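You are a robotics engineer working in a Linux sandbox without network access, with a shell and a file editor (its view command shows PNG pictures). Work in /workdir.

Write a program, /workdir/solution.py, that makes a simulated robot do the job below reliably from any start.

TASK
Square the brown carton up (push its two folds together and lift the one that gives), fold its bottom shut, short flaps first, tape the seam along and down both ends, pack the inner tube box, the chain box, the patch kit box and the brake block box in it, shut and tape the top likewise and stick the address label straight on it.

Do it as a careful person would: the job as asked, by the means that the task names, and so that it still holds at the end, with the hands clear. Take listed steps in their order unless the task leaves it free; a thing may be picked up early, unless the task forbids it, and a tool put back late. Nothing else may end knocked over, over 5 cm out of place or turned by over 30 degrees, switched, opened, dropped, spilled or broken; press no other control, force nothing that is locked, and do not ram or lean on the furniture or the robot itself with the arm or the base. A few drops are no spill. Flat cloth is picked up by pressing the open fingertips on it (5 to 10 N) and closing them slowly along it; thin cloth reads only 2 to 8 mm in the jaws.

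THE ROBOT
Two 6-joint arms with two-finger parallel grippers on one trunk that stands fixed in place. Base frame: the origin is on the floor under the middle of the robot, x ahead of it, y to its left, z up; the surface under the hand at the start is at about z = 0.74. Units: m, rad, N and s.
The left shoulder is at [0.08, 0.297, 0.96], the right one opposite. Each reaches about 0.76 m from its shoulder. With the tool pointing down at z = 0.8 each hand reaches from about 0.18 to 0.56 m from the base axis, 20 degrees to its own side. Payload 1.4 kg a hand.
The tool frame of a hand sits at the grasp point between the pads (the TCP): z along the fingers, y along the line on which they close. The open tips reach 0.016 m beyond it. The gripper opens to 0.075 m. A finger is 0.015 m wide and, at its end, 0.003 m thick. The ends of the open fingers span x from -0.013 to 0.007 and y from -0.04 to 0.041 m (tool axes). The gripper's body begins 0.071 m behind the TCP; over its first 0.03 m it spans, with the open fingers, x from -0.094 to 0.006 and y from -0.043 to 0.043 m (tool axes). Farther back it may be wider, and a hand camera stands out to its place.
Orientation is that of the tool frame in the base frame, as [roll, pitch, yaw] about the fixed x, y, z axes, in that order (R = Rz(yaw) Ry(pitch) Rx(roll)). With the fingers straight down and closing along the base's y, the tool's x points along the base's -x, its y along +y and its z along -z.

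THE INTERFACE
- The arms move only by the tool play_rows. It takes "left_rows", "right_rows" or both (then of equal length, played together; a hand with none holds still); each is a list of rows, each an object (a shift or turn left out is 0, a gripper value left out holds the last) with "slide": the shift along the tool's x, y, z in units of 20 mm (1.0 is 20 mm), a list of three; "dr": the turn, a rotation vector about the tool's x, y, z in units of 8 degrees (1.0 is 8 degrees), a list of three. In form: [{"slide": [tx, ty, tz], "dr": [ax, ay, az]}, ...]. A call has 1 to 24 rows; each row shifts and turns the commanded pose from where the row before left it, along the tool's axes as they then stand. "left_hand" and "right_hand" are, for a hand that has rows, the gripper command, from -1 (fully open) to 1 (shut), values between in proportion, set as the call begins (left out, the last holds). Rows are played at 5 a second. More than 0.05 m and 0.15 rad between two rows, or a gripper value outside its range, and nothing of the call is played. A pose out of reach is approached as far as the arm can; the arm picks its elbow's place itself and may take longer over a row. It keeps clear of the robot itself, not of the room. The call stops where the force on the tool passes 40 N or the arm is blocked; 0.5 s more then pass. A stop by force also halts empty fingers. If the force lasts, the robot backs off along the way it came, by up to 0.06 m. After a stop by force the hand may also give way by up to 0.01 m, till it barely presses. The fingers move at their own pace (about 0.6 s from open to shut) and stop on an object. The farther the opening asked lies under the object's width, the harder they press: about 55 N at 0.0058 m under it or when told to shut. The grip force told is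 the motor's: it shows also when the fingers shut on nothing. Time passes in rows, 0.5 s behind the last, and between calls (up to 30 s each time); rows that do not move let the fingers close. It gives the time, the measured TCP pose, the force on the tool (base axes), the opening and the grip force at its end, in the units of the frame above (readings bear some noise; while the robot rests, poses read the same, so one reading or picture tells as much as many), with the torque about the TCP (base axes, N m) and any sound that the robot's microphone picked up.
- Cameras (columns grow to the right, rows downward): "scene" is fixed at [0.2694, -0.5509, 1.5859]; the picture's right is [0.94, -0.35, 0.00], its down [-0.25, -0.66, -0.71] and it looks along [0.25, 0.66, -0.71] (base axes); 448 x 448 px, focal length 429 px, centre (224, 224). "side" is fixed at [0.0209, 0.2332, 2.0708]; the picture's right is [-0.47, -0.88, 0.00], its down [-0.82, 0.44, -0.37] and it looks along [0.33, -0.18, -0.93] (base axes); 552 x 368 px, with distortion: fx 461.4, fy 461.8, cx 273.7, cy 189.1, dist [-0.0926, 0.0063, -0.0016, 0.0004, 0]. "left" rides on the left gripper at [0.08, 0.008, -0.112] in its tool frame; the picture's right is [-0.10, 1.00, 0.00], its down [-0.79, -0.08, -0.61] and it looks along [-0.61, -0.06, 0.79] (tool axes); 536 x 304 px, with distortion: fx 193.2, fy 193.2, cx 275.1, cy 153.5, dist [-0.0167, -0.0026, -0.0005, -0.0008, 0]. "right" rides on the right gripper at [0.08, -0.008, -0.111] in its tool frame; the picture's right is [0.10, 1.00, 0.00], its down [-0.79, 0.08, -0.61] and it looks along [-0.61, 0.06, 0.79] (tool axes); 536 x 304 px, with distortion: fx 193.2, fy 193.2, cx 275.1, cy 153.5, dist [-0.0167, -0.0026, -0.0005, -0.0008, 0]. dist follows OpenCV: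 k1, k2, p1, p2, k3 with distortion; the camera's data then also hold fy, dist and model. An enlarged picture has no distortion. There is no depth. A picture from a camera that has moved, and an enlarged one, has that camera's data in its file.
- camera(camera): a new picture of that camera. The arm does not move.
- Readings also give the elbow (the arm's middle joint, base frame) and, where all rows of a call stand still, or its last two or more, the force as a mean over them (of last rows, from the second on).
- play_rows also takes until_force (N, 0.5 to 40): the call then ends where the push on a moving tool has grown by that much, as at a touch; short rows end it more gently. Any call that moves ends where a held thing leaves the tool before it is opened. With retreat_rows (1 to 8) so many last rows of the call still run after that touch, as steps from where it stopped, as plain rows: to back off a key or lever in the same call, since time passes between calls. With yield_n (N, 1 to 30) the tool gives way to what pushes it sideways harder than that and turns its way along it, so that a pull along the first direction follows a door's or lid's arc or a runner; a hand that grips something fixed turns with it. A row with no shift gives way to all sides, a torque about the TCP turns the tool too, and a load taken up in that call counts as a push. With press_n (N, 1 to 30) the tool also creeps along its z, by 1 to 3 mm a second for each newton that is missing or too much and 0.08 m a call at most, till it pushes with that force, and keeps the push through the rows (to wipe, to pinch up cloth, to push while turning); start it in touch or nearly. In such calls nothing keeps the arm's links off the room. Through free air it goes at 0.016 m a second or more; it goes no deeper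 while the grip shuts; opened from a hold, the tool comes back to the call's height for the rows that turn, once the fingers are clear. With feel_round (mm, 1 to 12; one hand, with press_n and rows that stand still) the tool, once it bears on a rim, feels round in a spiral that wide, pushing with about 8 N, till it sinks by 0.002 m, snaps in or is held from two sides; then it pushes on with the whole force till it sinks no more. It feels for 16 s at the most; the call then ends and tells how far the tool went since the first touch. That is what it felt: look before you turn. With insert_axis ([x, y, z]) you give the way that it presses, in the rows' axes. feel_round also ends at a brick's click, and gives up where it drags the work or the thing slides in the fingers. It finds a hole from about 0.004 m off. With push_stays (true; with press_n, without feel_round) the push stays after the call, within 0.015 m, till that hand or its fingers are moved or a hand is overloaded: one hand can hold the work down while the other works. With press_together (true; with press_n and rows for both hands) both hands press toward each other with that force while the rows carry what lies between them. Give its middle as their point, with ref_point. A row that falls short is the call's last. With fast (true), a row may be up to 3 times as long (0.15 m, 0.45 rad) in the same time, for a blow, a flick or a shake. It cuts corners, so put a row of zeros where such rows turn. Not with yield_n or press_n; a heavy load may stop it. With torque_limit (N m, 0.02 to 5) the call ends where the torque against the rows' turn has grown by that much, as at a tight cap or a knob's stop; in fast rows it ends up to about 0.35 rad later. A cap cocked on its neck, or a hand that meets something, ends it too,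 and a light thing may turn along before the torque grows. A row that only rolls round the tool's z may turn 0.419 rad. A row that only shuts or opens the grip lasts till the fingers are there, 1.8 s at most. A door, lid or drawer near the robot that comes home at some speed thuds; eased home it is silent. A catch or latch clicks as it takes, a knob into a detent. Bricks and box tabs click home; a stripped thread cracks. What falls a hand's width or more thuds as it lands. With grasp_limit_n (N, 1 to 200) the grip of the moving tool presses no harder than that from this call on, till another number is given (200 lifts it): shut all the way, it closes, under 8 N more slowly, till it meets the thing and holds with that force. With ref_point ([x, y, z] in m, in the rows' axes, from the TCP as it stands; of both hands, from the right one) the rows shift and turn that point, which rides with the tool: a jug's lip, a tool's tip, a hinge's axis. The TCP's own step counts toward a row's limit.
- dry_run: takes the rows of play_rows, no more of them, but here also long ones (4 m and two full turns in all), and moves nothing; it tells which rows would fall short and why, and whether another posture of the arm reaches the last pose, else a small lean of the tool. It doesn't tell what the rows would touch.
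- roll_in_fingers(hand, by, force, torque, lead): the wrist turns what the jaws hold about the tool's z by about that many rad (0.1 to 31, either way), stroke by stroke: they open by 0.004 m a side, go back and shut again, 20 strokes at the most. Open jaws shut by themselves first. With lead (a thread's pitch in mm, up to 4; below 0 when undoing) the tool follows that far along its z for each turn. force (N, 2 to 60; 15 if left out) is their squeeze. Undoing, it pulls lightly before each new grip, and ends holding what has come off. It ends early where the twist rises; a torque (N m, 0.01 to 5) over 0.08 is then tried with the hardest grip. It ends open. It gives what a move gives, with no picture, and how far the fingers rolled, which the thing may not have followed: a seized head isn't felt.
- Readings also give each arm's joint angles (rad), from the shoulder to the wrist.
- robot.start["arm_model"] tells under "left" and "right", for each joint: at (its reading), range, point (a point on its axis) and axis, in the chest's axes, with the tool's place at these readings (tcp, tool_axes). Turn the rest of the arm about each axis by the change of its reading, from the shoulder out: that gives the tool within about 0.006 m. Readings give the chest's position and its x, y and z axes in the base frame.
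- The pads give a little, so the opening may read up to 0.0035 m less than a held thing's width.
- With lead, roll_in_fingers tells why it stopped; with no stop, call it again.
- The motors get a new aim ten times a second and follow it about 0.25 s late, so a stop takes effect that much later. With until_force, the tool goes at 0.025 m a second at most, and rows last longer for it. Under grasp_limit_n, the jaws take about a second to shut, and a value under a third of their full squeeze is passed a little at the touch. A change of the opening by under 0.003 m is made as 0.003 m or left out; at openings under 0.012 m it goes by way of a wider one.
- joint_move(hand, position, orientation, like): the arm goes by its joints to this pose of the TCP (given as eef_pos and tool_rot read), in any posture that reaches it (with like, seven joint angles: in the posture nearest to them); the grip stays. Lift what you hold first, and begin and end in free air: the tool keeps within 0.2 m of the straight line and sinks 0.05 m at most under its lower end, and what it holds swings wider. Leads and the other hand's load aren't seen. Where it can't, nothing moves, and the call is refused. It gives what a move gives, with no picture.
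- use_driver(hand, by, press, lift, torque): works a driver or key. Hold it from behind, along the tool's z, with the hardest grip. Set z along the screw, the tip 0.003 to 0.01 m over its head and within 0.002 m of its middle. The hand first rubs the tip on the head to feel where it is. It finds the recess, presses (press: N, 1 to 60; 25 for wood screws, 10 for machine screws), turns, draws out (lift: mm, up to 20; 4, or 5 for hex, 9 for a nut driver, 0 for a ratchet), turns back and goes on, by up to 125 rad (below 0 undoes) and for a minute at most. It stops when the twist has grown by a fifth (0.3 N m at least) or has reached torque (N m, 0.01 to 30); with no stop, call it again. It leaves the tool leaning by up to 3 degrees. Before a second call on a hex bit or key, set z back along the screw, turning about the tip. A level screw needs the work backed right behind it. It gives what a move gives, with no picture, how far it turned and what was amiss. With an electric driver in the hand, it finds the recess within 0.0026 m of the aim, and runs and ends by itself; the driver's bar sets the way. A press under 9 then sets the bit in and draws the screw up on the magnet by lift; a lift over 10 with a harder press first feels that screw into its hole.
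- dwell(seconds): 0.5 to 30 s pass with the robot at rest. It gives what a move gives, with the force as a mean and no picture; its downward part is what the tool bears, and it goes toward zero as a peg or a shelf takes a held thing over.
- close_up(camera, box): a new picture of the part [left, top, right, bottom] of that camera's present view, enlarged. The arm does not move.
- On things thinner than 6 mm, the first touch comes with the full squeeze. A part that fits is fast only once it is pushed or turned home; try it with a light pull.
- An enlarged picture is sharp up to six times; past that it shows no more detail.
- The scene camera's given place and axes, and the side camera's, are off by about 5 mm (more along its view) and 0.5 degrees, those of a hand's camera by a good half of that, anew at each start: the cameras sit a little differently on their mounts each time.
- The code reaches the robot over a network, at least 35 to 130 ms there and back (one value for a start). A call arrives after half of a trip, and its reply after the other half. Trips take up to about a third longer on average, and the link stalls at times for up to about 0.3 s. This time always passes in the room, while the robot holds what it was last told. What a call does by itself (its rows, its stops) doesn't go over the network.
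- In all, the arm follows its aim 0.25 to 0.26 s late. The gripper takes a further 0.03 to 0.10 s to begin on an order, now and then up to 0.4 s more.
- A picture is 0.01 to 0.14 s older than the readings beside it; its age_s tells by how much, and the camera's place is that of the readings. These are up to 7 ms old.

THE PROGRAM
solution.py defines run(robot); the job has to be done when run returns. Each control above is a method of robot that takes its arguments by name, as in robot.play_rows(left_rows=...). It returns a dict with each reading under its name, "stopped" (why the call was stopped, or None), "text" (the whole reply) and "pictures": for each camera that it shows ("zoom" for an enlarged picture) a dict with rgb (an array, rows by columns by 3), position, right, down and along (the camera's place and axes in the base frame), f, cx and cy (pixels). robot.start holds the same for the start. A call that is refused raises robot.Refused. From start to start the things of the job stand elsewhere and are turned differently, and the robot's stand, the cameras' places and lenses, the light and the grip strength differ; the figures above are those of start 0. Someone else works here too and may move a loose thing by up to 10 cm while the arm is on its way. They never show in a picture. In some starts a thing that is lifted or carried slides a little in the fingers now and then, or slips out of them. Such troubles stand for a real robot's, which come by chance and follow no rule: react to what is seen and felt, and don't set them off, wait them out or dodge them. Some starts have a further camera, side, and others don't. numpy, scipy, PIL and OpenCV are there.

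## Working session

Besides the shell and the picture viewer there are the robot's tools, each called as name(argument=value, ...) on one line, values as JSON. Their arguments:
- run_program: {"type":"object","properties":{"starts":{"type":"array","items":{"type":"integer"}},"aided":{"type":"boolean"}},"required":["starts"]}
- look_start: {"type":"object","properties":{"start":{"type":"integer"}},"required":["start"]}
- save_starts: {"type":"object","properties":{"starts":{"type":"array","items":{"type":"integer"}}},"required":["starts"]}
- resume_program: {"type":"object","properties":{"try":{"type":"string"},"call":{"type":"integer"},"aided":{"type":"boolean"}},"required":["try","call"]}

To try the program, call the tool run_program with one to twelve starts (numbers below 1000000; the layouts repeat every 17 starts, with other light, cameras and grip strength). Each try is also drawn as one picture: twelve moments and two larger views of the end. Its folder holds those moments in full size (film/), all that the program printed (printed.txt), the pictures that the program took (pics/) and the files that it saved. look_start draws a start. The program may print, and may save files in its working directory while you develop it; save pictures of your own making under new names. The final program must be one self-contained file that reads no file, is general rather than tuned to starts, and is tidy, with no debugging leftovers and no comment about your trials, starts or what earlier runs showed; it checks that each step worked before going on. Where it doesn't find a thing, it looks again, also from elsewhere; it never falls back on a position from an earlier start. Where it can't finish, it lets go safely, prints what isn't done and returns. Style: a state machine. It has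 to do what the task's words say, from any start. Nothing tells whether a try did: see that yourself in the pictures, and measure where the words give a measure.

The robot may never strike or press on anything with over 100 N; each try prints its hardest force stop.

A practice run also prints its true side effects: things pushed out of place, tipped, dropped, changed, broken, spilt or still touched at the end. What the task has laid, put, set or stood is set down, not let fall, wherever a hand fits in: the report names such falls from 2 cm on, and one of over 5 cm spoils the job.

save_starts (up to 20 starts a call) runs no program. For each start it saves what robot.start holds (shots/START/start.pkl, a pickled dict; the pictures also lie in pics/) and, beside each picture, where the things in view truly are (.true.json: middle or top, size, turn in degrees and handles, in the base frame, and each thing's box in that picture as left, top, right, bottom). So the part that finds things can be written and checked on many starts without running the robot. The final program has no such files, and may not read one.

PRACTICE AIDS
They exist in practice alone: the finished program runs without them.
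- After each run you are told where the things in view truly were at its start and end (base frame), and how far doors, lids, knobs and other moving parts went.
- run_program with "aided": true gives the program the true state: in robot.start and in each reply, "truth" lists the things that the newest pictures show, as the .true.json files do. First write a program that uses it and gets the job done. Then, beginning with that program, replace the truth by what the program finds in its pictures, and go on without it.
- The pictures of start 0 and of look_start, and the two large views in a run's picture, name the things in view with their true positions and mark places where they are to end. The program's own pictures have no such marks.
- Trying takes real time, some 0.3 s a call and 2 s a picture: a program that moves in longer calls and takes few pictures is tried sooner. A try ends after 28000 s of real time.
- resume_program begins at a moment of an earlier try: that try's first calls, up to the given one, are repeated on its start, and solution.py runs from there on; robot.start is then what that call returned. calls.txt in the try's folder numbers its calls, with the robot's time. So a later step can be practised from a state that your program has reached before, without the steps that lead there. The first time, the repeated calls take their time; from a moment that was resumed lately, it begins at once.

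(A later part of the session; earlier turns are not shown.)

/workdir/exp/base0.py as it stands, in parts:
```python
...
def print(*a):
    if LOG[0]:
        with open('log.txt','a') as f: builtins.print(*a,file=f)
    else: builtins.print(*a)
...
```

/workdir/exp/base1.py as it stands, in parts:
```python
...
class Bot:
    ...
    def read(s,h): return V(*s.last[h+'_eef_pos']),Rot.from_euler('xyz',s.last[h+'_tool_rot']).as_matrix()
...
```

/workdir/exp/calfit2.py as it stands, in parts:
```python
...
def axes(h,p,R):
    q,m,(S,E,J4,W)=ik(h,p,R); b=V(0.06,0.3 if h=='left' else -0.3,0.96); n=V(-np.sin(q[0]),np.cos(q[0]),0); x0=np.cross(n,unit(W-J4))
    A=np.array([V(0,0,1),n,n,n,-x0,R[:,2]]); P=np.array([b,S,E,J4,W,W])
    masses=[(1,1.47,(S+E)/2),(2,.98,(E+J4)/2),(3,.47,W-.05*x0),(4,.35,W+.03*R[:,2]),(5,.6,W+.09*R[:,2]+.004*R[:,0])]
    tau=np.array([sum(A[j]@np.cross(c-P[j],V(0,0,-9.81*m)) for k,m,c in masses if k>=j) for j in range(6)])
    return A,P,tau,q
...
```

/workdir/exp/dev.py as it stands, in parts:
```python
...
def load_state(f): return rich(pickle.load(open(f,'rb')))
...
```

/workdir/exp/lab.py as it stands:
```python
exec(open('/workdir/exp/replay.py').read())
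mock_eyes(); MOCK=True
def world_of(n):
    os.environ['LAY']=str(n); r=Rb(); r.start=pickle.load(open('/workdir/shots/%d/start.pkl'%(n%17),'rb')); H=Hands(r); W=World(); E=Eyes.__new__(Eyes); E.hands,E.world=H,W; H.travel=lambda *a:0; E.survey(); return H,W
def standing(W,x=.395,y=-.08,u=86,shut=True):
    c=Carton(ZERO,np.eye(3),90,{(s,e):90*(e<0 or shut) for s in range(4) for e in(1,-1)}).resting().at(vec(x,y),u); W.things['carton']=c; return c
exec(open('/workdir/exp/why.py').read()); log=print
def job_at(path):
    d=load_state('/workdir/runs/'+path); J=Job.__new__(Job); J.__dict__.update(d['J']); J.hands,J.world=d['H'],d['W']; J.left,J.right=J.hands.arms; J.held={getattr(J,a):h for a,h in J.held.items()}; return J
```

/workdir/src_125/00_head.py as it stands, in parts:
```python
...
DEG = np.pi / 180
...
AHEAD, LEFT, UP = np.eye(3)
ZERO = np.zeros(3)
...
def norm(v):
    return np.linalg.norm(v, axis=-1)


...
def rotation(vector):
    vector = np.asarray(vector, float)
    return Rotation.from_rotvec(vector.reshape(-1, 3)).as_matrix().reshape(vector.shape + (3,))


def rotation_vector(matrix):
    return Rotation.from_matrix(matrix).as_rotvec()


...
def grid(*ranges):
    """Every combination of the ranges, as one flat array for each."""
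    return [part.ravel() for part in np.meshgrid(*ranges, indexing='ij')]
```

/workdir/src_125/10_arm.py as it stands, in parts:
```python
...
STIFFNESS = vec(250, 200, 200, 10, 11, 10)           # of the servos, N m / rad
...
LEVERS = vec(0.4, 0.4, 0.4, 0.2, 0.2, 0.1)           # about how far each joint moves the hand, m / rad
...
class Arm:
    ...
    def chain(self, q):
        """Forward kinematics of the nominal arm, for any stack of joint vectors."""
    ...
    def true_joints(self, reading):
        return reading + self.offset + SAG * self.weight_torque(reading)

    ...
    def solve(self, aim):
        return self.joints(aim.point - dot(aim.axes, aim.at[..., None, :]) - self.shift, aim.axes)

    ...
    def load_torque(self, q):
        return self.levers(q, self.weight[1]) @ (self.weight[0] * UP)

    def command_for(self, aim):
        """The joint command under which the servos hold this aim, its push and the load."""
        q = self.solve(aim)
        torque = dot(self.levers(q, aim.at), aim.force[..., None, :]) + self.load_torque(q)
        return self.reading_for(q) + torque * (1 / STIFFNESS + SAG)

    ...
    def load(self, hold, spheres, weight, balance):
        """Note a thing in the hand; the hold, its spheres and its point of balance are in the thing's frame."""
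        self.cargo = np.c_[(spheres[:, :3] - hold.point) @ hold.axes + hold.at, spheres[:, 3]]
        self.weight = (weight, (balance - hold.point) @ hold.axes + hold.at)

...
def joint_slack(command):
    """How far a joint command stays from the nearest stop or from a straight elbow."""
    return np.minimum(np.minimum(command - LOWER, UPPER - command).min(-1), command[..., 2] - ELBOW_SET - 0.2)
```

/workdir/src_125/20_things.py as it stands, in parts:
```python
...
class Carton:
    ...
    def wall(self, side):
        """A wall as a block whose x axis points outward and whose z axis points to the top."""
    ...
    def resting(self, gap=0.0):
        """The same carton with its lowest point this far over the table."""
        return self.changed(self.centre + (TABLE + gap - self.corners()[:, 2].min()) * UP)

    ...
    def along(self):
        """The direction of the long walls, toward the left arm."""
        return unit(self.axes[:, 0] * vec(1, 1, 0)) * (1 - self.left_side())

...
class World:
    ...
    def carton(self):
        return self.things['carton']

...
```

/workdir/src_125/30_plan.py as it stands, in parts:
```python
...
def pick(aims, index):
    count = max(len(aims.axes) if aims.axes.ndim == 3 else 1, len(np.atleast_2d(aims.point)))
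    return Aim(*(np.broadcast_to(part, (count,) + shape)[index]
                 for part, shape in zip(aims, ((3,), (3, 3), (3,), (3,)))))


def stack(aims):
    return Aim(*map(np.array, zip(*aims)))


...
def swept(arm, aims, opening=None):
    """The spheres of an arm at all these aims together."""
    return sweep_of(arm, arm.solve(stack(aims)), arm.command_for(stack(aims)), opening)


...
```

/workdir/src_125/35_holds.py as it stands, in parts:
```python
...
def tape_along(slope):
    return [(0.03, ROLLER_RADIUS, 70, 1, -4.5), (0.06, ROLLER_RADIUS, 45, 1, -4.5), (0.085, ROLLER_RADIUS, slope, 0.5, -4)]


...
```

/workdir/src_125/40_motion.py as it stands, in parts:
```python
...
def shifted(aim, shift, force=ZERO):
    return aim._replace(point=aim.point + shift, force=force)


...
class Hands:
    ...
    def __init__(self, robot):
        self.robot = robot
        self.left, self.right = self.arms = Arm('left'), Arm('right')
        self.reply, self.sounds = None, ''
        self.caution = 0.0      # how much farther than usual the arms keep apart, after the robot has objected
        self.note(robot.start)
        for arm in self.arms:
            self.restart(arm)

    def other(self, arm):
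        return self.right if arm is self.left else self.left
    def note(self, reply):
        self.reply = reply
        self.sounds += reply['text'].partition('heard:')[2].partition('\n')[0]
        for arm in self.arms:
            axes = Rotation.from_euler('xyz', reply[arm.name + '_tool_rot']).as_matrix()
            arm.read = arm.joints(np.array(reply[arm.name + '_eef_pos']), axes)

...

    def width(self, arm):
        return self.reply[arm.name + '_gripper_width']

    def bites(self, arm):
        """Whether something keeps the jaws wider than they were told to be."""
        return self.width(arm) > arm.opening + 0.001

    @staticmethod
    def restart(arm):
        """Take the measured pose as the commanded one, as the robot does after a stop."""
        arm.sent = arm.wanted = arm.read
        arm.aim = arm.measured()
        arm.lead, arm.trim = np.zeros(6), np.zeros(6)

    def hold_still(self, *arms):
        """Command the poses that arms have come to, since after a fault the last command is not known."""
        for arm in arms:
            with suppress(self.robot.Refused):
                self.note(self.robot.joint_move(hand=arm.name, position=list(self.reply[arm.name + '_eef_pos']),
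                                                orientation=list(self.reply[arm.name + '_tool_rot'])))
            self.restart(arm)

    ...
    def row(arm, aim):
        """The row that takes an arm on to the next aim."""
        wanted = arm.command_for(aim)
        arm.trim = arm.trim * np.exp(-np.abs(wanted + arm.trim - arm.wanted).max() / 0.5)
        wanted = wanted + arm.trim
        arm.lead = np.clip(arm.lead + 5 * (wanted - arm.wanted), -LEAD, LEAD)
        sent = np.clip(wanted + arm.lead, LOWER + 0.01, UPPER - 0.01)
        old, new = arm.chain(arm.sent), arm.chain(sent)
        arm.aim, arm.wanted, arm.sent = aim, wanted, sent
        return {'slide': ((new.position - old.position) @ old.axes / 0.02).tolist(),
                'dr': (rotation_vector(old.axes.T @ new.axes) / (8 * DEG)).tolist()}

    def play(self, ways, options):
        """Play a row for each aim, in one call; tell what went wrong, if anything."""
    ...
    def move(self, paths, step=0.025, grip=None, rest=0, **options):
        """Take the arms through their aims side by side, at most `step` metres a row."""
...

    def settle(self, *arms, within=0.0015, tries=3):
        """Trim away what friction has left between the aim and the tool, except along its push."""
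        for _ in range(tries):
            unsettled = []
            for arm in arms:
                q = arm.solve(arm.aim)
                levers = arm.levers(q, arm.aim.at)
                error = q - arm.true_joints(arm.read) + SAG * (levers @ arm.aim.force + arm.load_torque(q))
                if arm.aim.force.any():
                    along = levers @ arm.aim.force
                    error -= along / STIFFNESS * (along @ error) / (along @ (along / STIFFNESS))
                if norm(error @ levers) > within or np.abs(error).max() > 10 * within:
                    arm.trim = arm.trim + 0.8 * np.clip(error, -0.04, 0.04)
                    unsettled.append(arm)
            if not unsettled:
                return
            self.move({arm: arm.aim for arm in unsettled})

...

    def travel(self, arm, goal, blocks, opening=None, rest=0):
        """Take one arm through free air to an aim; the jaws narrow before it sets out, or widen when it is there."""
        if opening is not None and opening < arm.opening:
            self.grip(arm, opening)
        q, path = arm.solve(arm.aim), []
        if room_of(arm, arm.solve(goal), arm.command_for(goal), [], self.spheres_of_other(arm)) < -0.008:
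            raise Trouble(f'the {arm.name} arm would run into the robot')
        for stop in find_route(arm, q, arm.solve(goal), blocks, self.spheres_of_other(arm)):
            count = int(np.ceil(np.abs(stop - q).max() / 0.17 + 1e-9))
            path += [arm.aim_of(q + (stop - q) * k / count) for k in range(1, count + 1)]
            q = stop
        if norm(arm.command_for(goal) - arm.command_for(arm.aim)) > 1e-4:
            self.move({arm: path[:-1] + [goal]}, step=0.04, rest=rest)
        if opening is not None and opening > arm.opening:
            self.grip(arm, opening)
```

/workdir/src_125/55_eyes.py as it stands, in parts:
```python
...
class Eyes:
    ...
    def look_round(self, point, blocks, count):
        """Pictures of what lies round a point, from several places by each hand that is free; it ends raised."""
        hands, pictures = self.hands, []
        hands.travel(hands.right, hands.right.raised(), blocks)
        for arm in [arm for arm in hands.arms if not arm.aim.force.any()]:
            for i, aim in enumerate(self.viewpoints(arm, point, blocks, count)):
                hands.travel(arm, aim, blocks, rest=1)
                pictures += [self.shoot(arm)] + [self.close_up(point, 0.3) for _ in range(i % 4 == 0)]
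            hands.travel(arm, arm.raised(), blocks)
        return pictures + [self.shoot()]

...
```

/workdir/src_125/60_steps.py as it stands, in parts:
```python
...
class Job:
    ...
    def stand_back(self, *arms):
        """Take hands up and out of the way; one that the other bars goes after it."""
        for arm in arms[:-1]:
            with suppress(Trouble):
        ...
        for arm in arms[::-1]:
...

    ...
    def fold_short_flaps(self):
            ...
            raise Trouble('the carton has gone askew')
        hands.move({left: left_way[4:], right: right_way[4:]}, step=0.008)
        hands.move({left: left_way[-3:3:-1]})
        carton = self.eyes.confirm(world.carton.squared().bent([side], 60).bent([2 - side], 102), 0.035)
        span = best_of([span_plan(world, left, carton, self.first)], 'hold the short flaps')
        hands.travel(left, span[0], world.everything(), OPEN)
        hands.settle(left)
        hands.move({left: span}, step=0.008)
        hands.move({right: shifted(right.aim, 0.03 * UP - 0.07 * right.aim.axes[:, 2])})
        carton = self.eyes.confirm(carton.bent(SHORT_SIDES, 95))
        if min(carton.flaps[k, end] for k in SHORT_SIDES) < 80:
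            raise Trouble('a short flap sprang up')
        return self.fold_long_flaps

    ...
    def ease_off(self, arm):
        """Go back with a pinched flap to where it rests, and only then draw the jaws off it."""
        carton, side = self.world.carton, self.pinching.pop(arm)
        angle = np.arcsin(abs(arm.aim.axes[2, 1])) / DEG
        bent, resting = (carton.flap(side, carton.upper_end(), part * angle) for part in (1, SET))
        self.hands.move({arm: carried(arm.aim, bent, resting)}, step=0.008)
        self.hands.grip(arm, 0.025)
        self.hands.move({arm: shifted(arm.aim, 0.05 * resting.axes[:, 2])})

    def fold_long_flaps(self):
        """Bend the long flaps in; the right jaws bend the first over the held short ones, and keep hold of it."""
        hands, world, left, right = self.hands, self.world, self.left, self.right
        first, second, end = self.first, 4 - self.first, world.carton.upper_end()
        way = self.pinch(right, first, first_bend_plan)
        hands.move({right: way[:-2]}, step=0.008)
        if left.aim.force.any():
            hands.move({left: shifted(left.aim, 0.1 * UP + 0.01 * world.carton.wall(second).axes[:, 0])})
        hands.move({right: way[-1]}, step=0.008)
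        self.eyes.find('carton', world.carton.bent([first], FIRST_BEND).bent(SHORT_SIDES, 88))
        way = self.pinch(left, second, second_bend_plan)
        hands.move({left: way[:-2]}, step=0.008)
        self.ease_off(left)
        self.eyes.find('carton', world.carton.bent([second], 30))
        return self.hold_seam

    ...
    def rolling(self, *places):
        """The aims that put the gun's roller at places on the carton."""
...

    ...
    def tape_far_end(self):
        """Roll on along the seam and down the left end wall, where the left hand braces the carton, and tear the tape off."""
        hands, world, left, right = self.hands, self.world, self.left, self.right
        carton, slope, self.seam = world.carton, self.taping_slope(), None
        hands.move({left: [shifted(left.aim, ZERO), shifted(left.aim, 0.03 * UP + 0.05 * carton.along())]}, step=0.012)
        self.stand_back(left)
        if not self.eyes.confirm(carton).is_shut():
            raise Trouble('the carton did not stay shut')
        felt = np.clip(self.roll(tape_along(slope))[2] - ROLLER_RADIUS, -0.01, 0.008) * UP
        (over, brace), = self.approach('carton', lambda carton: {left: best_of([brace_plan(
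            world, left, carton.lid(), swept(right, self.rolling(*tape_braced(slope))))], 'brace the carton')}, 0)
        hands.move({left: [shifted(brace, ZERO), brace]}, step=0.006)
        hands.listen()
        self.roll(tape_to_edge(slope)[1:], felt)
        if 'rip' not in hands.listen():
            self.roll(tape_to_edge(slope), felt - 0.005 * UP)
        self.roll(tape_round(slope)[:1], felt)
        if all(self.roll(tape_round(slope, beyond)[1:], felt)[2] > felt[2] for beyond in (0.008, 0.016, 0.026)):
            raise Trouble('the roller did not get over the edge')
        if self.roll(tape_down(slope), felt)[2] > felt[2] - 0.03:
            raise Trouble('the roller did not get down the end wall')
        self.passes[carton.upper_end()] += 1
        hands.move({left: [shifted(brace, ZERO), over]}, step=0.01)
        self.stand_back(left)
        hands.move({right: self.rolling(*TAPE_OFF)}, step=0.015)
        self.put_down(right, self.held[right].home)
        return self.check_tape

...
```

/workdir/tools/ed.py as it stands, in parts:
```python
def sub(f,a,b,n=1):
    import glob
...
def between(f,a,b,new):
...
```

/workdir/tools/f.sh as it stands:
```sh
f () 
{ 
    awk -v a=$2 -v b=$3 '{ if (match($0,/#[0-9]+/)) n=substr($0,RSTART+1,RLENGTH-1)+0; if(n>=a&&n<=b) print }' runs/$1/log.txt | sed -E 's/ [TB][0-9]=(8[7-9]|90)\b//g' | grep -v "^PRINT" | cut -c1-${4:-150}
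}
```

```bash
cd /workdir; cat > tools/sync.py <<'EOF'
exec(open('/workdir/exp/lab.py').read())
import glob,re
allv=[]
for run in [r for a in sys.argv[1:] for r in sorted(glob.glob('/workdir/runs/%s_*'%a))]:
    out=[]
    for f in sorted(glob.glob(run+'/state*.pkl'),key=lambda f:int(re.findall(r'(\d+)\.pkl',f)[0])):
        d=load_state(f)
        for a in d['H'].arms:
            if a.aim.force.any(): continue
            q=a.true_joints(a.read); e=a.sent-a.load_torque(q)/STIFFNESS-a.read; allv.append(np.abs(e)/DEG)
            if np.abs(e[:3]).max()>1.6*DEG or np.abs(e).max()>4*DEG: out.append('#%d %s %s %s'%(d['n'],d['state'],a.name[0],(e/DEG).round().astype(int)))
    print(run[-12:],len(out),'; '.join(out[:5]))
print(np.percentile(allv,[50,90,98],axis=0).round(1))
EOF
OMP_NUM_THREADS=1 python3 tools/sync.py 125 118 117 | sed -E 's/ +/ /g' | cut -c1-260; source tools/f.sh; f 125_start135 100 200 150 | grep -v heard | cut -c1-130
```

```text
125_start134 3 #72 open_up r [ 0 1 -2 2 0 0]; #325 check_tape r [ 0 1 -2 1 0 0]; #761 check_tape l [-1 -1 2 0 0 0]
125_start135 19 #188 stand_up r [ 1 0 4 -6 0 0]; #204 fold_short_flaps r [ 1 2 1 -4 1 0]; #232 fold_long_flaps r [ 1 -1 6 -6 1 1]; #266 hold_seam l [ 0 0 -1 4 0 2]; #266 hold_seam r [ 2 9 2 -15 -1 1]
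125_start137 2 #644 fold_long_flaps l [ 1 -1 2 -1 -2 0]; #654 take_stock l [ 1 -1 2 -1 -2 0]
125_start138 14 #666 pack l [ 2 0 0 0 -2 1]; #963 hold_seam l [ 2 0 0 0 -1 1]; #1254 take_stock l [-1 -1 2 0 1 -1]; #1319 hold_seam l [ 0 -1 2 -1 0 1]; #1432 hold_seam l [ 0 -1 2 -1 0 1]
125_start139 0 
125_start140 2 #440 fetch_box l [-1 1 -2 2 1 -1]; #528 pack l [ 0 1 -2 2 1 -1]
125_start141 0 
125_start142 0 
118_start123 3 #506 pack l [ 3 -1 1 0 -2 2]; #556 pack l [ 2 -1 2 0 -1 0]; #689 hold_seam l [ 1 0 -1 4 -1 2]
118_start124 4 #324 take_stock r [-2 -1 0 1 1 -2]; #401 take_stock r [-2 0 -1 2 1 -3]; #419 take_stock l [ 0 1 -2 2 0 -1]; #419 take_stock r [-2 0 -1 1 1 -2]
118_start126 7 #457 pack r [ 0 1 -2 2 0 -1]; #489 pack r [ 0 1 -2 2 0 -1]; #533 pack r [-2 1 -2 2 1 0]; #575 fetch_box r [-1 1 -2 2 1 0]; #590 pack r [-1 1 -2 2 1 0]
118_start128 23 #376 check_tape r [-8 -4 9 -4 7 -3]; #387 lay_on_side r [-7 -4 9 -4 7 -3]; #403 stand_up r [ 0 3 0 -2 1 -2]; #420 pack r [ 0 3 0 -1 1 -2]; #462 pack r [ 0 -1 3 -3 0 0]
118_start129 4 #430 hold_seam l [ 0 1 -2 3 -1 1]; #807 fold_short_flaps l [-2 0 0 1 2 -2]; #962 return_gun l [-2 0 0 -1 3 0]; #992 take_label l [-2 0 -1 0 2 -1]
118_start131 1 #235 hold_seam l [ 0 -1 2 -1 0 -1]
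118_start132 5 #898 check_tape l [ 2 0 0 1 -2 1]; #912 return_gun l [ 2 0 0 1 -1 0]; #942 take_label l [ 2 0 0 0 -1 1]; #1006 finish l [ 2 0 0 0 -2 2]; #1007 None l [ 3 0 0 0 -2 2]
118_start136 1 #863 take_label r [ 0 0 -2 2 0 0]
118_start164 1 #516 pack r [ 0 0 -2 2 -1 0]
117_start119 17 #646 pack r [ 1 1 -2 1 0 1]; #652 take_stock r [ 1 1 -2 1 0 1]; #742 pack l [-1 1 -2 2 0 -1]; #742 pack r [ 0 1 -2 1 1 1]; #748 take_stock r [ 0 1 -2 1 0 1]
117_start120 1 #316 fold_long_flaps r [ 2 -1 1 1 -1 0]
117_start121 23 #351 check_tape r [-6 -3 8 -4 6 -2]; #358 lay_on_side r [-6 -3 8 -4 6 -2]; #374 stand_up r [ 0 4 -1 -1 1 -1]; #391 pack r [ 0 4 -1 -1 1 -1]; #438 pack r [-5 -4 8 -5 5 -2]
117_start122 10 #359 check_tape r [ 0 1 -2 2 1 1]; #387 stand_up r [ 0 1 -2 2 -1 -1]; #531 lay_on_side l [-1 -1 2 -2 1 1]; #563 pack r [ 0 0 2 0 -1 0]; #684 fetch_box r [-2 1 -1 2 1 0]
117_start133 4 #342 pack l [ 0 1 -2 2 1 1]; #536 pack r [ 2 0 0 1 -2 2]; #577 pack r [ 2 0 0 1 -2 2]; #612 pack r [ 2 0 0 1 -2 2]
117_start147 14 #505 check_tape r [-7 -3 7 -3 7 -2]; #514 lay_on_side r [-7 -3 7 -3 7 -3]; #530 stand_up r [ 0 3 0 -1 1 -2]; #547 pack r [ 0 3 0 -1 1 -2]; #588 pack r [-7 -3 7 -4 6 -4]
[[0.2 0.3 0.4 0.8 0.5 0.5]
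 [1.1 1. 1.4 1.9 1.2 1.3]
 [6. 3.6 7.2 4.2 5.6 2.2]]
#100 squeeze_folds carton 0.402 -0.095 0.746 u104 z-0.00 th2  | off 1 slr 6.14/0.10 0s -7 -1 +1 yaw-0.5 th+1  
   felt 22.5
#124 squeeze_folds carton 0.402 -0.079 0.763 u103 z0.00 th2  | off 16 slr 5.37/0.17 3s -12 +3 +4 yaw+0.6 th+3  <<<<14
#128 squeeze_folds carton 0.401 -0.078 0.746 u103 z-0.00 th2  | off 8 slr 6.19/0.10 0s -7 -1 +1 yaw-0.6 th+1  
#136 squeeze_folds carton 0.401 -0.078 0.746 u103 z-0.00 th2  | off 1 slr 5.86/0.10 0s -7 -0 +1 yaw-0.5 th+0  <<<<8
   felt 22.3
#164 squeeze_folds carton 0.401 -0.061 0.765 u102 z0.00 th15  | off 27 slr 5.13/0.11 4s -2 -5 +10 yaw-3.5 th-4  <<<<17
#170 squeeze_folds carton 0.400 -0.053 0.784 u102 z0.00 th30  | off 13 slr 5.56/0.05 0s -4 -0 -0 yaw-1.4 th-0  
=== #170 square_up t=286 cpu=56 
#178 square_up carton 0.400 -0.053 0.784 u102 z0.00 th30  | off 5 slr 6.29/0.03 0s -7 +1 -0 yaw-0.4 th-0  
#188 square_up carton 0.404 -0.090 0.823 u101 z-0.00 th82  | off 21 slr 7.80/0.08 1s -6 -0 +0 yaw+0.1 th+1 T1+3 B2+4 
=== #188 stand_up t=321 cpu=60 
#197 carry carton 0.404 -0.090 0.823 u101 z-0.00 th82 T1=3 | off 2 slr 8.38/0.05 0s -6 +0 -0 yaw-0.7 th-1 T1-4 
```

```bash
cd /workdir; python3 -c "
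import pickle; d=pickle.load(open('shots/0/start.pkl','rb')); print([k for k in d if 'joint' in k])"; grep -n "joint_move" exp/*.py | cut -c1-220 | head -5; cd tools; python3 - <<'EOF'
from ed import *
between('40','''    def hold_still(self, *arms):''','''    @staticmethod
    def row(''','''    def command(self, arm, q):
        """Tell an arm outright where to be; rows only tell it how far to go, and the robot may bend them on its own."""
        pose = arm.chain(q)
        with suppress(self.robot.Refused):
            self.note(self.robot.joint_move(hand=arm.name, position=pose.position.tolist(),
                                            orientation=Rotation.from_matrix(pose.axes).as_euler('xyz').tolist(),
                                            like=list(self.reply[arm.name + '_joint angles'])))

    def hold_still(self, *arms):
        """Command the poses that arms have come to, since after a fault the last command is not known."""
        for arm in arms:
            q = arm.read
            self.command(arm, q)
            self.restart(arm, q)

''')
sub('40','''    def restart(arm):
        """Take the measured pose as the commanded one, as the robot does after a stop."""
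        arm.sent = arm.wanted = arm.read
''','''    def restart(arm, q):
        """Begin anew from these commanded joints, with the measured pose as the aim."""
        arm.sent = arm.wanted = q
''')
sub('40','''            self.restart(arm)

    def other''','''            self.restart(arm, arm.read)

    def other''')
sub('40','''        old, new = arm.chain(arm.sent), arm.chain(sent)
        arm.aim, arm.wanted, arm.sent = aim, wanted, sent
''','''        old, new = arm.chain(arm.sent), arm.chain(sent)
        while norm(new.position - old.position) > 0.049 or norm(rotation_vector(old.axes.T @ new.axes)) > 0.148:
            sent = sent + 0.1 * (arm.sent - sent)
            new = arm.chain(sent)
        arm.aim, arm.wanted, arm.sent = aim, wanted, sent
''')
sub('40','''        q, path = arm.solve(arm.aim), []
''','''        if norm((arm.sent - arm.read - arm.load_torque(arm.read) / STIFFNESS) * LEVERS) > 0.018:
            self.hold_still(arm)
        q, path = arm.solve(arm.aim), []
''')
sub('40','''            self.move({arm: path[:-1] + [goal]}, step=0.04, rest=rest)
''','''            self.move({arm: path[:-1] + [goal]}, step=0.04)
            self.command(arm, arm.sent)
''')
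sub('40','def travel(self, arm, goal, blocks, opening=None, rest=0):','def travel(self, arm, goal, blocks, opening=None):')
sub('40','''    def settle(self, *arms''','''    def draw_off(self, arm, shift, step=0.025):
        """Shift a hand away from its work; it leans as little as keeps the arm off its stops."""
        leans = np.stack(grid(*[np.arange(-20, 21, 5) * DEG] * 3), -1)
        aims = shifted(arm.aim, shift)._replace(axes=rotation(leans) @ arm.aim.axes)
        merit = np.minimum(joint_slack(arm.command_for(aims)), 0.02) - 0.01 * norm(leans)
        self.move({arm: pick(aims, merit.argmax())}, step)

    def settle(self, *arms''')
sub('60','hands.move({right: shifted(right.aim, 0.03 * UP - 0.07 * right.aim.axes[:, 2])})','hands.draw_off(right, 0.03 * UP - 0.07 * right.aim.axes[:, 2])')
sub('60','self.hands.move({arm: shifted(arm.aim, 0.05 * resting.axes[:, 2])})','self.hands.draw_off(arm, 0.05 * resting.axes[:, 2])')
sub('60','hands.move({left: shifted(left.aim, 0.1 * UP + 0.01 * world.carton.wall(second).axes[:, 0])})','hands.draw_off(left, 0.1 * UP + 0.01 * world.carton.wall(second).axes[:, 0])')
sub('60','''        hands.move({left: [shifted(left.aim, ZERO), shifted(left.aim, 0.03 * UP + 0.05 * carton.along())]}, step=0.012)
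        self.stand_back(left)
''','''        hands.move({left: shifted(left.aim, ZERO)}, step=0.012)
        hands.draw_off(left, 0.03 * UP + 0.05 * carton.along(), 0.012)
        self.eyes.watch(left, carton.centre, -carton.along() - 0.8 * UP, swept(right, self.rolling(*tape_along(slope))))
''')
s=open('/workdir/src/55_eyes.py').read().replace(', rest=1)',')'); open('/workdir/src/55_eyes.py','w').write(s)
EOF
grep -n "restart(" /workdir/exp/*.py | cut -c1-60
```

```text
['left_joint angles', 'right_joint angles']
exp/base0.py:113:    r=b.call('joint_move',hand=h,position=[float(x) for x in p],orientation=Rot.from_matrix(R).as_euler('xyz').tolist()); b.cmd[h]=(V(*p),R); return r
exp/dev.py:87:                if state and 'sent' not in d and not MOCK: s.robot.joint_move(hand=a.name,position=list(robot.start[a.name+'_eef_pos']),orientation=list(robot.start[a.name+'_tool_rot']))
exp/e13.py:6:        r=robot.joint_move(hand=h,position=sent[h][0].tolist(),orientation=list(robot.start[h+'_tool_rot']))
exp/e36.py:5:    H.robot.joint_move(hand='right',position=list(robot.start['right_eef_pos']),orientation=list(robot.start['right_tool_rot']))
exp/e37.py:5:    H.robot.joint_move(hand='right',position=list(robot.start['right_eef_pos']),orientation=list(robot.start['right_tool_rot']))
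/workdir/exp/aid.py:9:            a.offset=rg.normal(0,1,6)*
/workdir/exp/dev.py:86:                a.offset,a.shift=CAL[
/workdir/exp/e36.py:6:    for a in H.arms: H.restart(a)
/workdir/exp/e37.py:6:    for a in H.arms: H.restart(a)
/workdir/exp/e40.py:9:    for a in H.arms: H.restart(a)
```

```bash
cd /workdir; wc -l src/*.py; cat src/00_head.py src/10_arm.py
```

```text
    84 src/00_head.py
   169 src/10_arm.py
   250 src/20_things.py
   181 src/30_plan.py
   556 src/35_holds.py
   201 src/40_motion.py
   223 src/50_vision.py
   349 src/55_eyes.py
   795 src/60_steps.py
  2808 total
"""Squares up, folds, tapes, packs and labels a carton with two soft-jointed arms.

The file has five layers: arm geometry, models of the things on the table, posture
planning and motion, vision, and the state machine that does the job.
"""
from collections import Counter, namedtuple
from contextlib import suppress
from copy import copy
from functools import lru_cache
from itertools import cycle, product

import cv2
import numpy as np
from scipy.ndimage import maximum_filter1d
from scipy.spatial.transform import Rotation

DEG = np.pi / 180
TABLE = 0.74
AHEAD, LEFT, UP = np.eye(3)
ZERO = np.zeros(3)
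DOWN = np.diag([-1.0, 1.0, -1.0])


class Trouble(Exception):
    """A step did not work out; the state machine decides what to do next."""


class Slip(Trouble):
    """A held thing has slid in the fingers, or out of them."""


def vec(*parts):
    return np.array(parts, float)


def norm(v):
    return np.linalg.norm(v, axis=-1)


def unit(v):
    return v / norm(v)[..., None]


def dot(a, b):
    return np.sum(a * b, axis=-1)


def rotation(vector):
    vector = np.asarray(vector, float)
    return Rotation.from_rotvec(vector.reshape(-1, 3)).as_matrix().reshape(vector.shape + (3,))


def rotation_vector(matrix):
    return Rotation.from_matrix(matrix).as_rotvec()


def turn(axis, degrees):
    return rotation(np.asarray(degrees, float)[..., None] * DEG * axis)


def heading(degrees):
    return turn(UP, degrees) @ AHEAD


def bearing(v):
    return np.arctan2(v[1], v[0]) / DEG


def wrap(degrees, period=360):
    return (degrees + period / 2) % period - period / 2


def axes_from(z, x):
    """The right-handed frame with this z axis and an x axis as near to x as can be."""
    z = unit(z)
    x = unit(x - z * dot(z, x)[..., None])
    return np.stack(np.broadcast_arrays(x, np.cross(z, x), z), -1)


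def grid(*ranges):
    """Every combination of the ranges, as one flat array for each."""
    return [part.ravel() for part in np.meshgrid(*ranges, indexing='ij')]


# ---------------------------------------------------------------- arm geometry

LOWER = vec(-2.58, -1.536, 0.035, -1.536, -1.536, -2.059)
UPPER = vec(2.58, 2.059, 3.054, 1.536, 1.536, 2.059)
UPPER_ARM, FOREARM, ELBOW_SET, WRIST_LINK = 0.264, 0.2523, 0.2402, 0.0741
WRIST_TO_TCP = vec(0.044, 0, 0.1662)
STIFFNESS = vec(250, 200, 200, 10, 11, 10)           # of the servos, N m / rad
FRICTION = vec(1.2, 2.0, 2.0, 0.3, 0.2, 0.2)         # N m
SAG = vec(0, 0.0004, 0.0014, 0.006, 0.006, 0)        # give that the motors cannot read, rad / N m
LEAD = vec(0.1, 0.25, 0.2, 0.9, 0.7, 0.7) * DEG      # command ahead of a moving joint, for friction
LEVERS = vec(0.4, 0.4, 0.4, 0.2, 0.2, 0.1)           # about how far each joint moves the hand, m / rad
OPEN = 0.075
TIP = vec(0, 0, 0.016)
TIP_CORNERS = np.array([[x, y, 0.016] for x in (0.006, -0.010) for y in (-0.003, 0.003)])

# Spheres (x, y, z, radius) that fill the hand, in tool axes; a finger's y counts from its pad.
FINGER_SPHERES = np.array([
    [0.002, 0.004, -0.004, 0.005], [-0.022, 0.003, -0.004, 0.005],
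    [-0.002, 0.009, -0.024, 0.010], [-0.025, 0.008, -0.024, 0.009], [-0.043, 0.004, -0.024, 0.006],
    [-0.006, 0.013, -0.044, 0.014], [-0.035, 0.013, -0.044, 0.014], [-0.063, 0.005, -0.044, 0.007],
    [-0.010, 0.018, -0.060, 0.018], [-0.040, 0.018, -0.060, 0.018], [-0.080, 0.008, -0.062, 0.012]])
HAND_SPHERES = np.array(
    [[x, y, -0.086, 0.019] for x in (-0.078, -0.044, -0.01) for y in (-0.026, 0.026)]
    + [[x, 0, -0.116, 0.009] for x in np.linspace(-0.002, 0.064, 7)]
    + [[-0.044, 0, z, 0.033] for z in (-0.12, -0.16)] + [[0.086, y, -0.12, 0.019] for y in (-0.014, 0.014)])
LINK_RADII = vec(0.032, 0.036, 0.05, 0.038, 0.044, 0.044, 0.044, 0.044, 0.046, 0.035, 0.035)

Chain = namedtuple('Chain', 'position axes joint_axes joint_points')
Aim = namedtuple('Aim', 'point axes at force', defaults=(ZERO, ZERO))
Aim.__doc__ = 'The tool point `at` is to lie at `point`, and push there with `force`.'


class Arm:
    """One arm: its kinematics, how its readings are off, and what it was last told."""

    def __init__(self, name):
        self.name = name
        self.side = 1 if name == 'left' else -1
        self.base = vec(0.06, 0.3 * self.side, 0.96)
        self.offset = np.zeros(6)       # true joint angles less their readings
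        self.shift = np.zeros(3)        # true place of the arm less its nominal one
        self.opening = OPEN
        self.cargo = np.zeros((0, 4))   # spheres of what the hand carries, in tool axes
        self.weight = (0.0, ZERO)       # its weight and centre
        self.read = self.sent = self.wanted = self.aim = None
        self.lead = np.zeros(6)
        self.trim = np.zeros(6)

    def chain(self, q):
        """Forward kinematics of the nominal arm, for any stack of joint vectors."""
        q = np.moveaxis(q, -1, 0)[..., None]
        out = np.cos(q[0]) * AHEAD + np.sin(q[0]) * LEFT
        across = np.cross(UP, out)

        def ray(angle):
            return out * np.sin(angle) + UP * np.cos(angle)

        shoulder = self.base + 0.02 * out
        elbow = shoulder + UPPER_ARM * ray(q[1])
        cuff = elbow + FOREARM * ray(q[1] + q[2] - ELBOW_SET)
        link = ray(q[1] + q[2] + q[3])
        wrist = cuff + WRIST_LINK * link
        under = np.cross(across, link)
        z = link * np.cos(q[4]) + across * np.sin(q[4])
        x = under * np.cos(q[5]) + np.cross(z, under) * np.sin(q[5])
        axes = np.stack([x, np.cross(z, x), z], -1)
        return Chain(wrist + axes @ WRIST_TO_TCP, axes,
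                     np.stack([UP + 0 * out, across, across, across, -under, z], -2),
                     np.stack([self.base + 0 * out, shoulder, elbow, cuff, wrist, wrist], -2))

    def joints(self, position, axes):
        """Inverse kinematics of the nominal arm; out of reach, the elbow comes out straight."""
        reach = position - axes @ WRIST_TO_TCP - self.base
        out = unit(reach * vec(1, 1, 0))
        across = np.cross(UP, out)
        x, z = axes[..., 0], axes[..., 2]
        pitch = (np.arctan2(dot(z, out), z[..., 2]) + 0.5) % (2 * np.pi) - 0.5
        link = out * np.sin(pitch)[..., None] + UP * np.cos(pitch)[..., None]
        under = np.cross(across, link)
        cuff = reach - WRIST_LINK * link
        far, high = dot(cuff, out) - 0.02, cuff[..., 2]
        bend = np.arccos(np.clip(
            (far ** 2 + high ** 2 - UPPER_ARM ** 2 - FOREARM ** 2) / (2 * UPPER_ARM * FOREARM), -1, 1))
        shoulder = np.arctan2(far, high) - np.arctan2(FOREARM * np.sin(bend), UPPER_ARM + FOREARM * np.cos(bend))
        return np.stack([np.arctan2(out[..., 1], out[..., 0]), shoulder, bend + ELBOW_SET,
                         pitch - shoulder - bend - ELBOW_SET, np.arcsin(np.clip(dot(z, across), -1, 1)),
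                         np.arctan2(dot(np.cross(under, x), z), dot(under, x))], -1)

    def weight_torque(self, q):
        """The torque of the arm's own weight on each joint."""
        chain = self.chain(q)
        _, shoulder, elbow, cuff, wrist, _ = np.moveaxis(chain.joint_points, -2, 0)
        z = chain.axes[..., 2]
        centres = np.stack([shoulder, (shoulder + elbow) / 2, (elbow + cuff) / 2,
                            wrist + 0.05 * chain.joint_axes[..., 4, :], wrist + 0.03 * z, wrist + 0.09 * z], -2)
        beyond = np.triu(np.ones((6, 6))) * vec(0, 1.47, 0.98, 0.47, 0.35, 0.6) * 9.81
        moment = beyond @ centres - beyond.sum(1)[:, None] * chain.joint_points
        return dot(chain.joint_axes, np.cross(UP, moment))

    def true_joints(self, reading):
        return reading + self.offset + SAG * self.weight_torque(reading)

    def reading_for(self, q):
        return q - self.offset - SAG * self.weight_torque(q)

    def solve(self, aim):
        return self.joints(aim.point - dot(aim.axes, aim.at[..., None, :]) - self.shift, aim.axes)

    def aim_of(self, q, at=ZERO):
        chain = self.chain(q)
        return Aim(chain.position + self.shift + chain.axes @ at, chain.axes, at)

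    def raised(self):
        """The aim at which the hand is up and out of the way."""
        return self.aim_of(vec(0, -25, 80, 80, 0, 0) * DEG)

    def measured(self, at=ZERO):
        """Where a tool point truly is now."""
        return self.aim_of(self.true_joints(self.read), at)

    def levers(self, q, at):
        """Rows: how a tool point moves with each joint; also the torque of a push there."""
        chain = self.chain(q)
        point = chain.position + dot(chain.axes, at[..., None, :])
        return np.cross(chain.joint_axes, point[..., None, :] - chain.joint_points)

    def load_torque(self, q):
        return self.levers(q, self.weight[1]) @ (self.weight[0] * UP)

    def command_for(self, aim):
        """The joint command under which the servos hold this aim, its push and the load."""
        q = self.solve(aim)
        torque = dot(self.levers(q, aim.at), aim.force[..., None, :]) + self.load_torque(q)
        return self.reading_for(q) + torque * (1 / STIFFNESS + SAG)

    def push(self, at=TIP):
        """The force with which a tool point pushes, from how far the joints trail their command."""
        q = self.true_joints(self.read)
        torque = STIFFNESS * (self.sent - self.read) - self.load_torque(q)
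        return np.linalg.lstsq(self.levers(q, at) / FRICTION[:, None], torque / FRICTION, rcond=None)[0]

    def load(self, hold, spheres, weight, balance):
        """Note a thing in the hand; the hold, its spheres and its point of balance are in the thing's frame."""
        self.cargo = np.c_[(spheres[:, :3] - hold.point) @ hold.axes + hold.at, spheres[:, 3]]
        self.weight = (weight, (balance - hold.point) @ hold.axes + hold.at)

    def unload(self):
        self.cargo, self.weight = np.zeros((0, 4)), (0.0, ZERO)

    def spheres(self, q, opening=None):
        """Centres and radii of spheres that fill the arm, the hand and its cargo."""
        gap = vec(0, (self.opening if opening is None else opening) / 2, 0, 0)
        hand = np.vstack([FINGER_SPHERES + gap, (FINGER_SPHERES + gap) * vec(1, -1, 1, 1), HAND_SPHERES, self.cargo])
        chain = self.chain(q)
        _, shoulder, elbow, cuff, wrist, _ = np.moveaxis(chain.joint_points, -2, 0)
        motor = chain.joint_axes[..., 4, :]
        knuckle = elbow + 0.09 * np.cross(unit(cuff - elbow), chain.joint_axes[..., 1, :])
        links = [wrist + 0.03 * motor, wrist + 0.067 * motor, (wrist + cuff) / 2 + 0.037 * motor]
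        links += [cuff + (knuckle - cuff) * part for part in (0, 0.2, 0.4, 0.6, 0.8)]
        links += [elbow + (shoulder - elbow) * part for part in (0, 0.3, 0.6)]
        centres = chain.position[..., None, :] + hand[:, :3] @ np.swapaxes(chain.axes, -1, -2)
        return np.concatenate([centres, np.stack(links, -2)], -2) + self.shift, np.r_[hand[:, 3], LINK_RADII]


def joint_slack(command):
    """How far a joint command stays from the nearest stop or from a straight elbow."""
    return np.minimum(np.minimum(command - LOWER, UPPER - command).min(-1), command[..., 2] - ELBOW_SET - 0.2)
```

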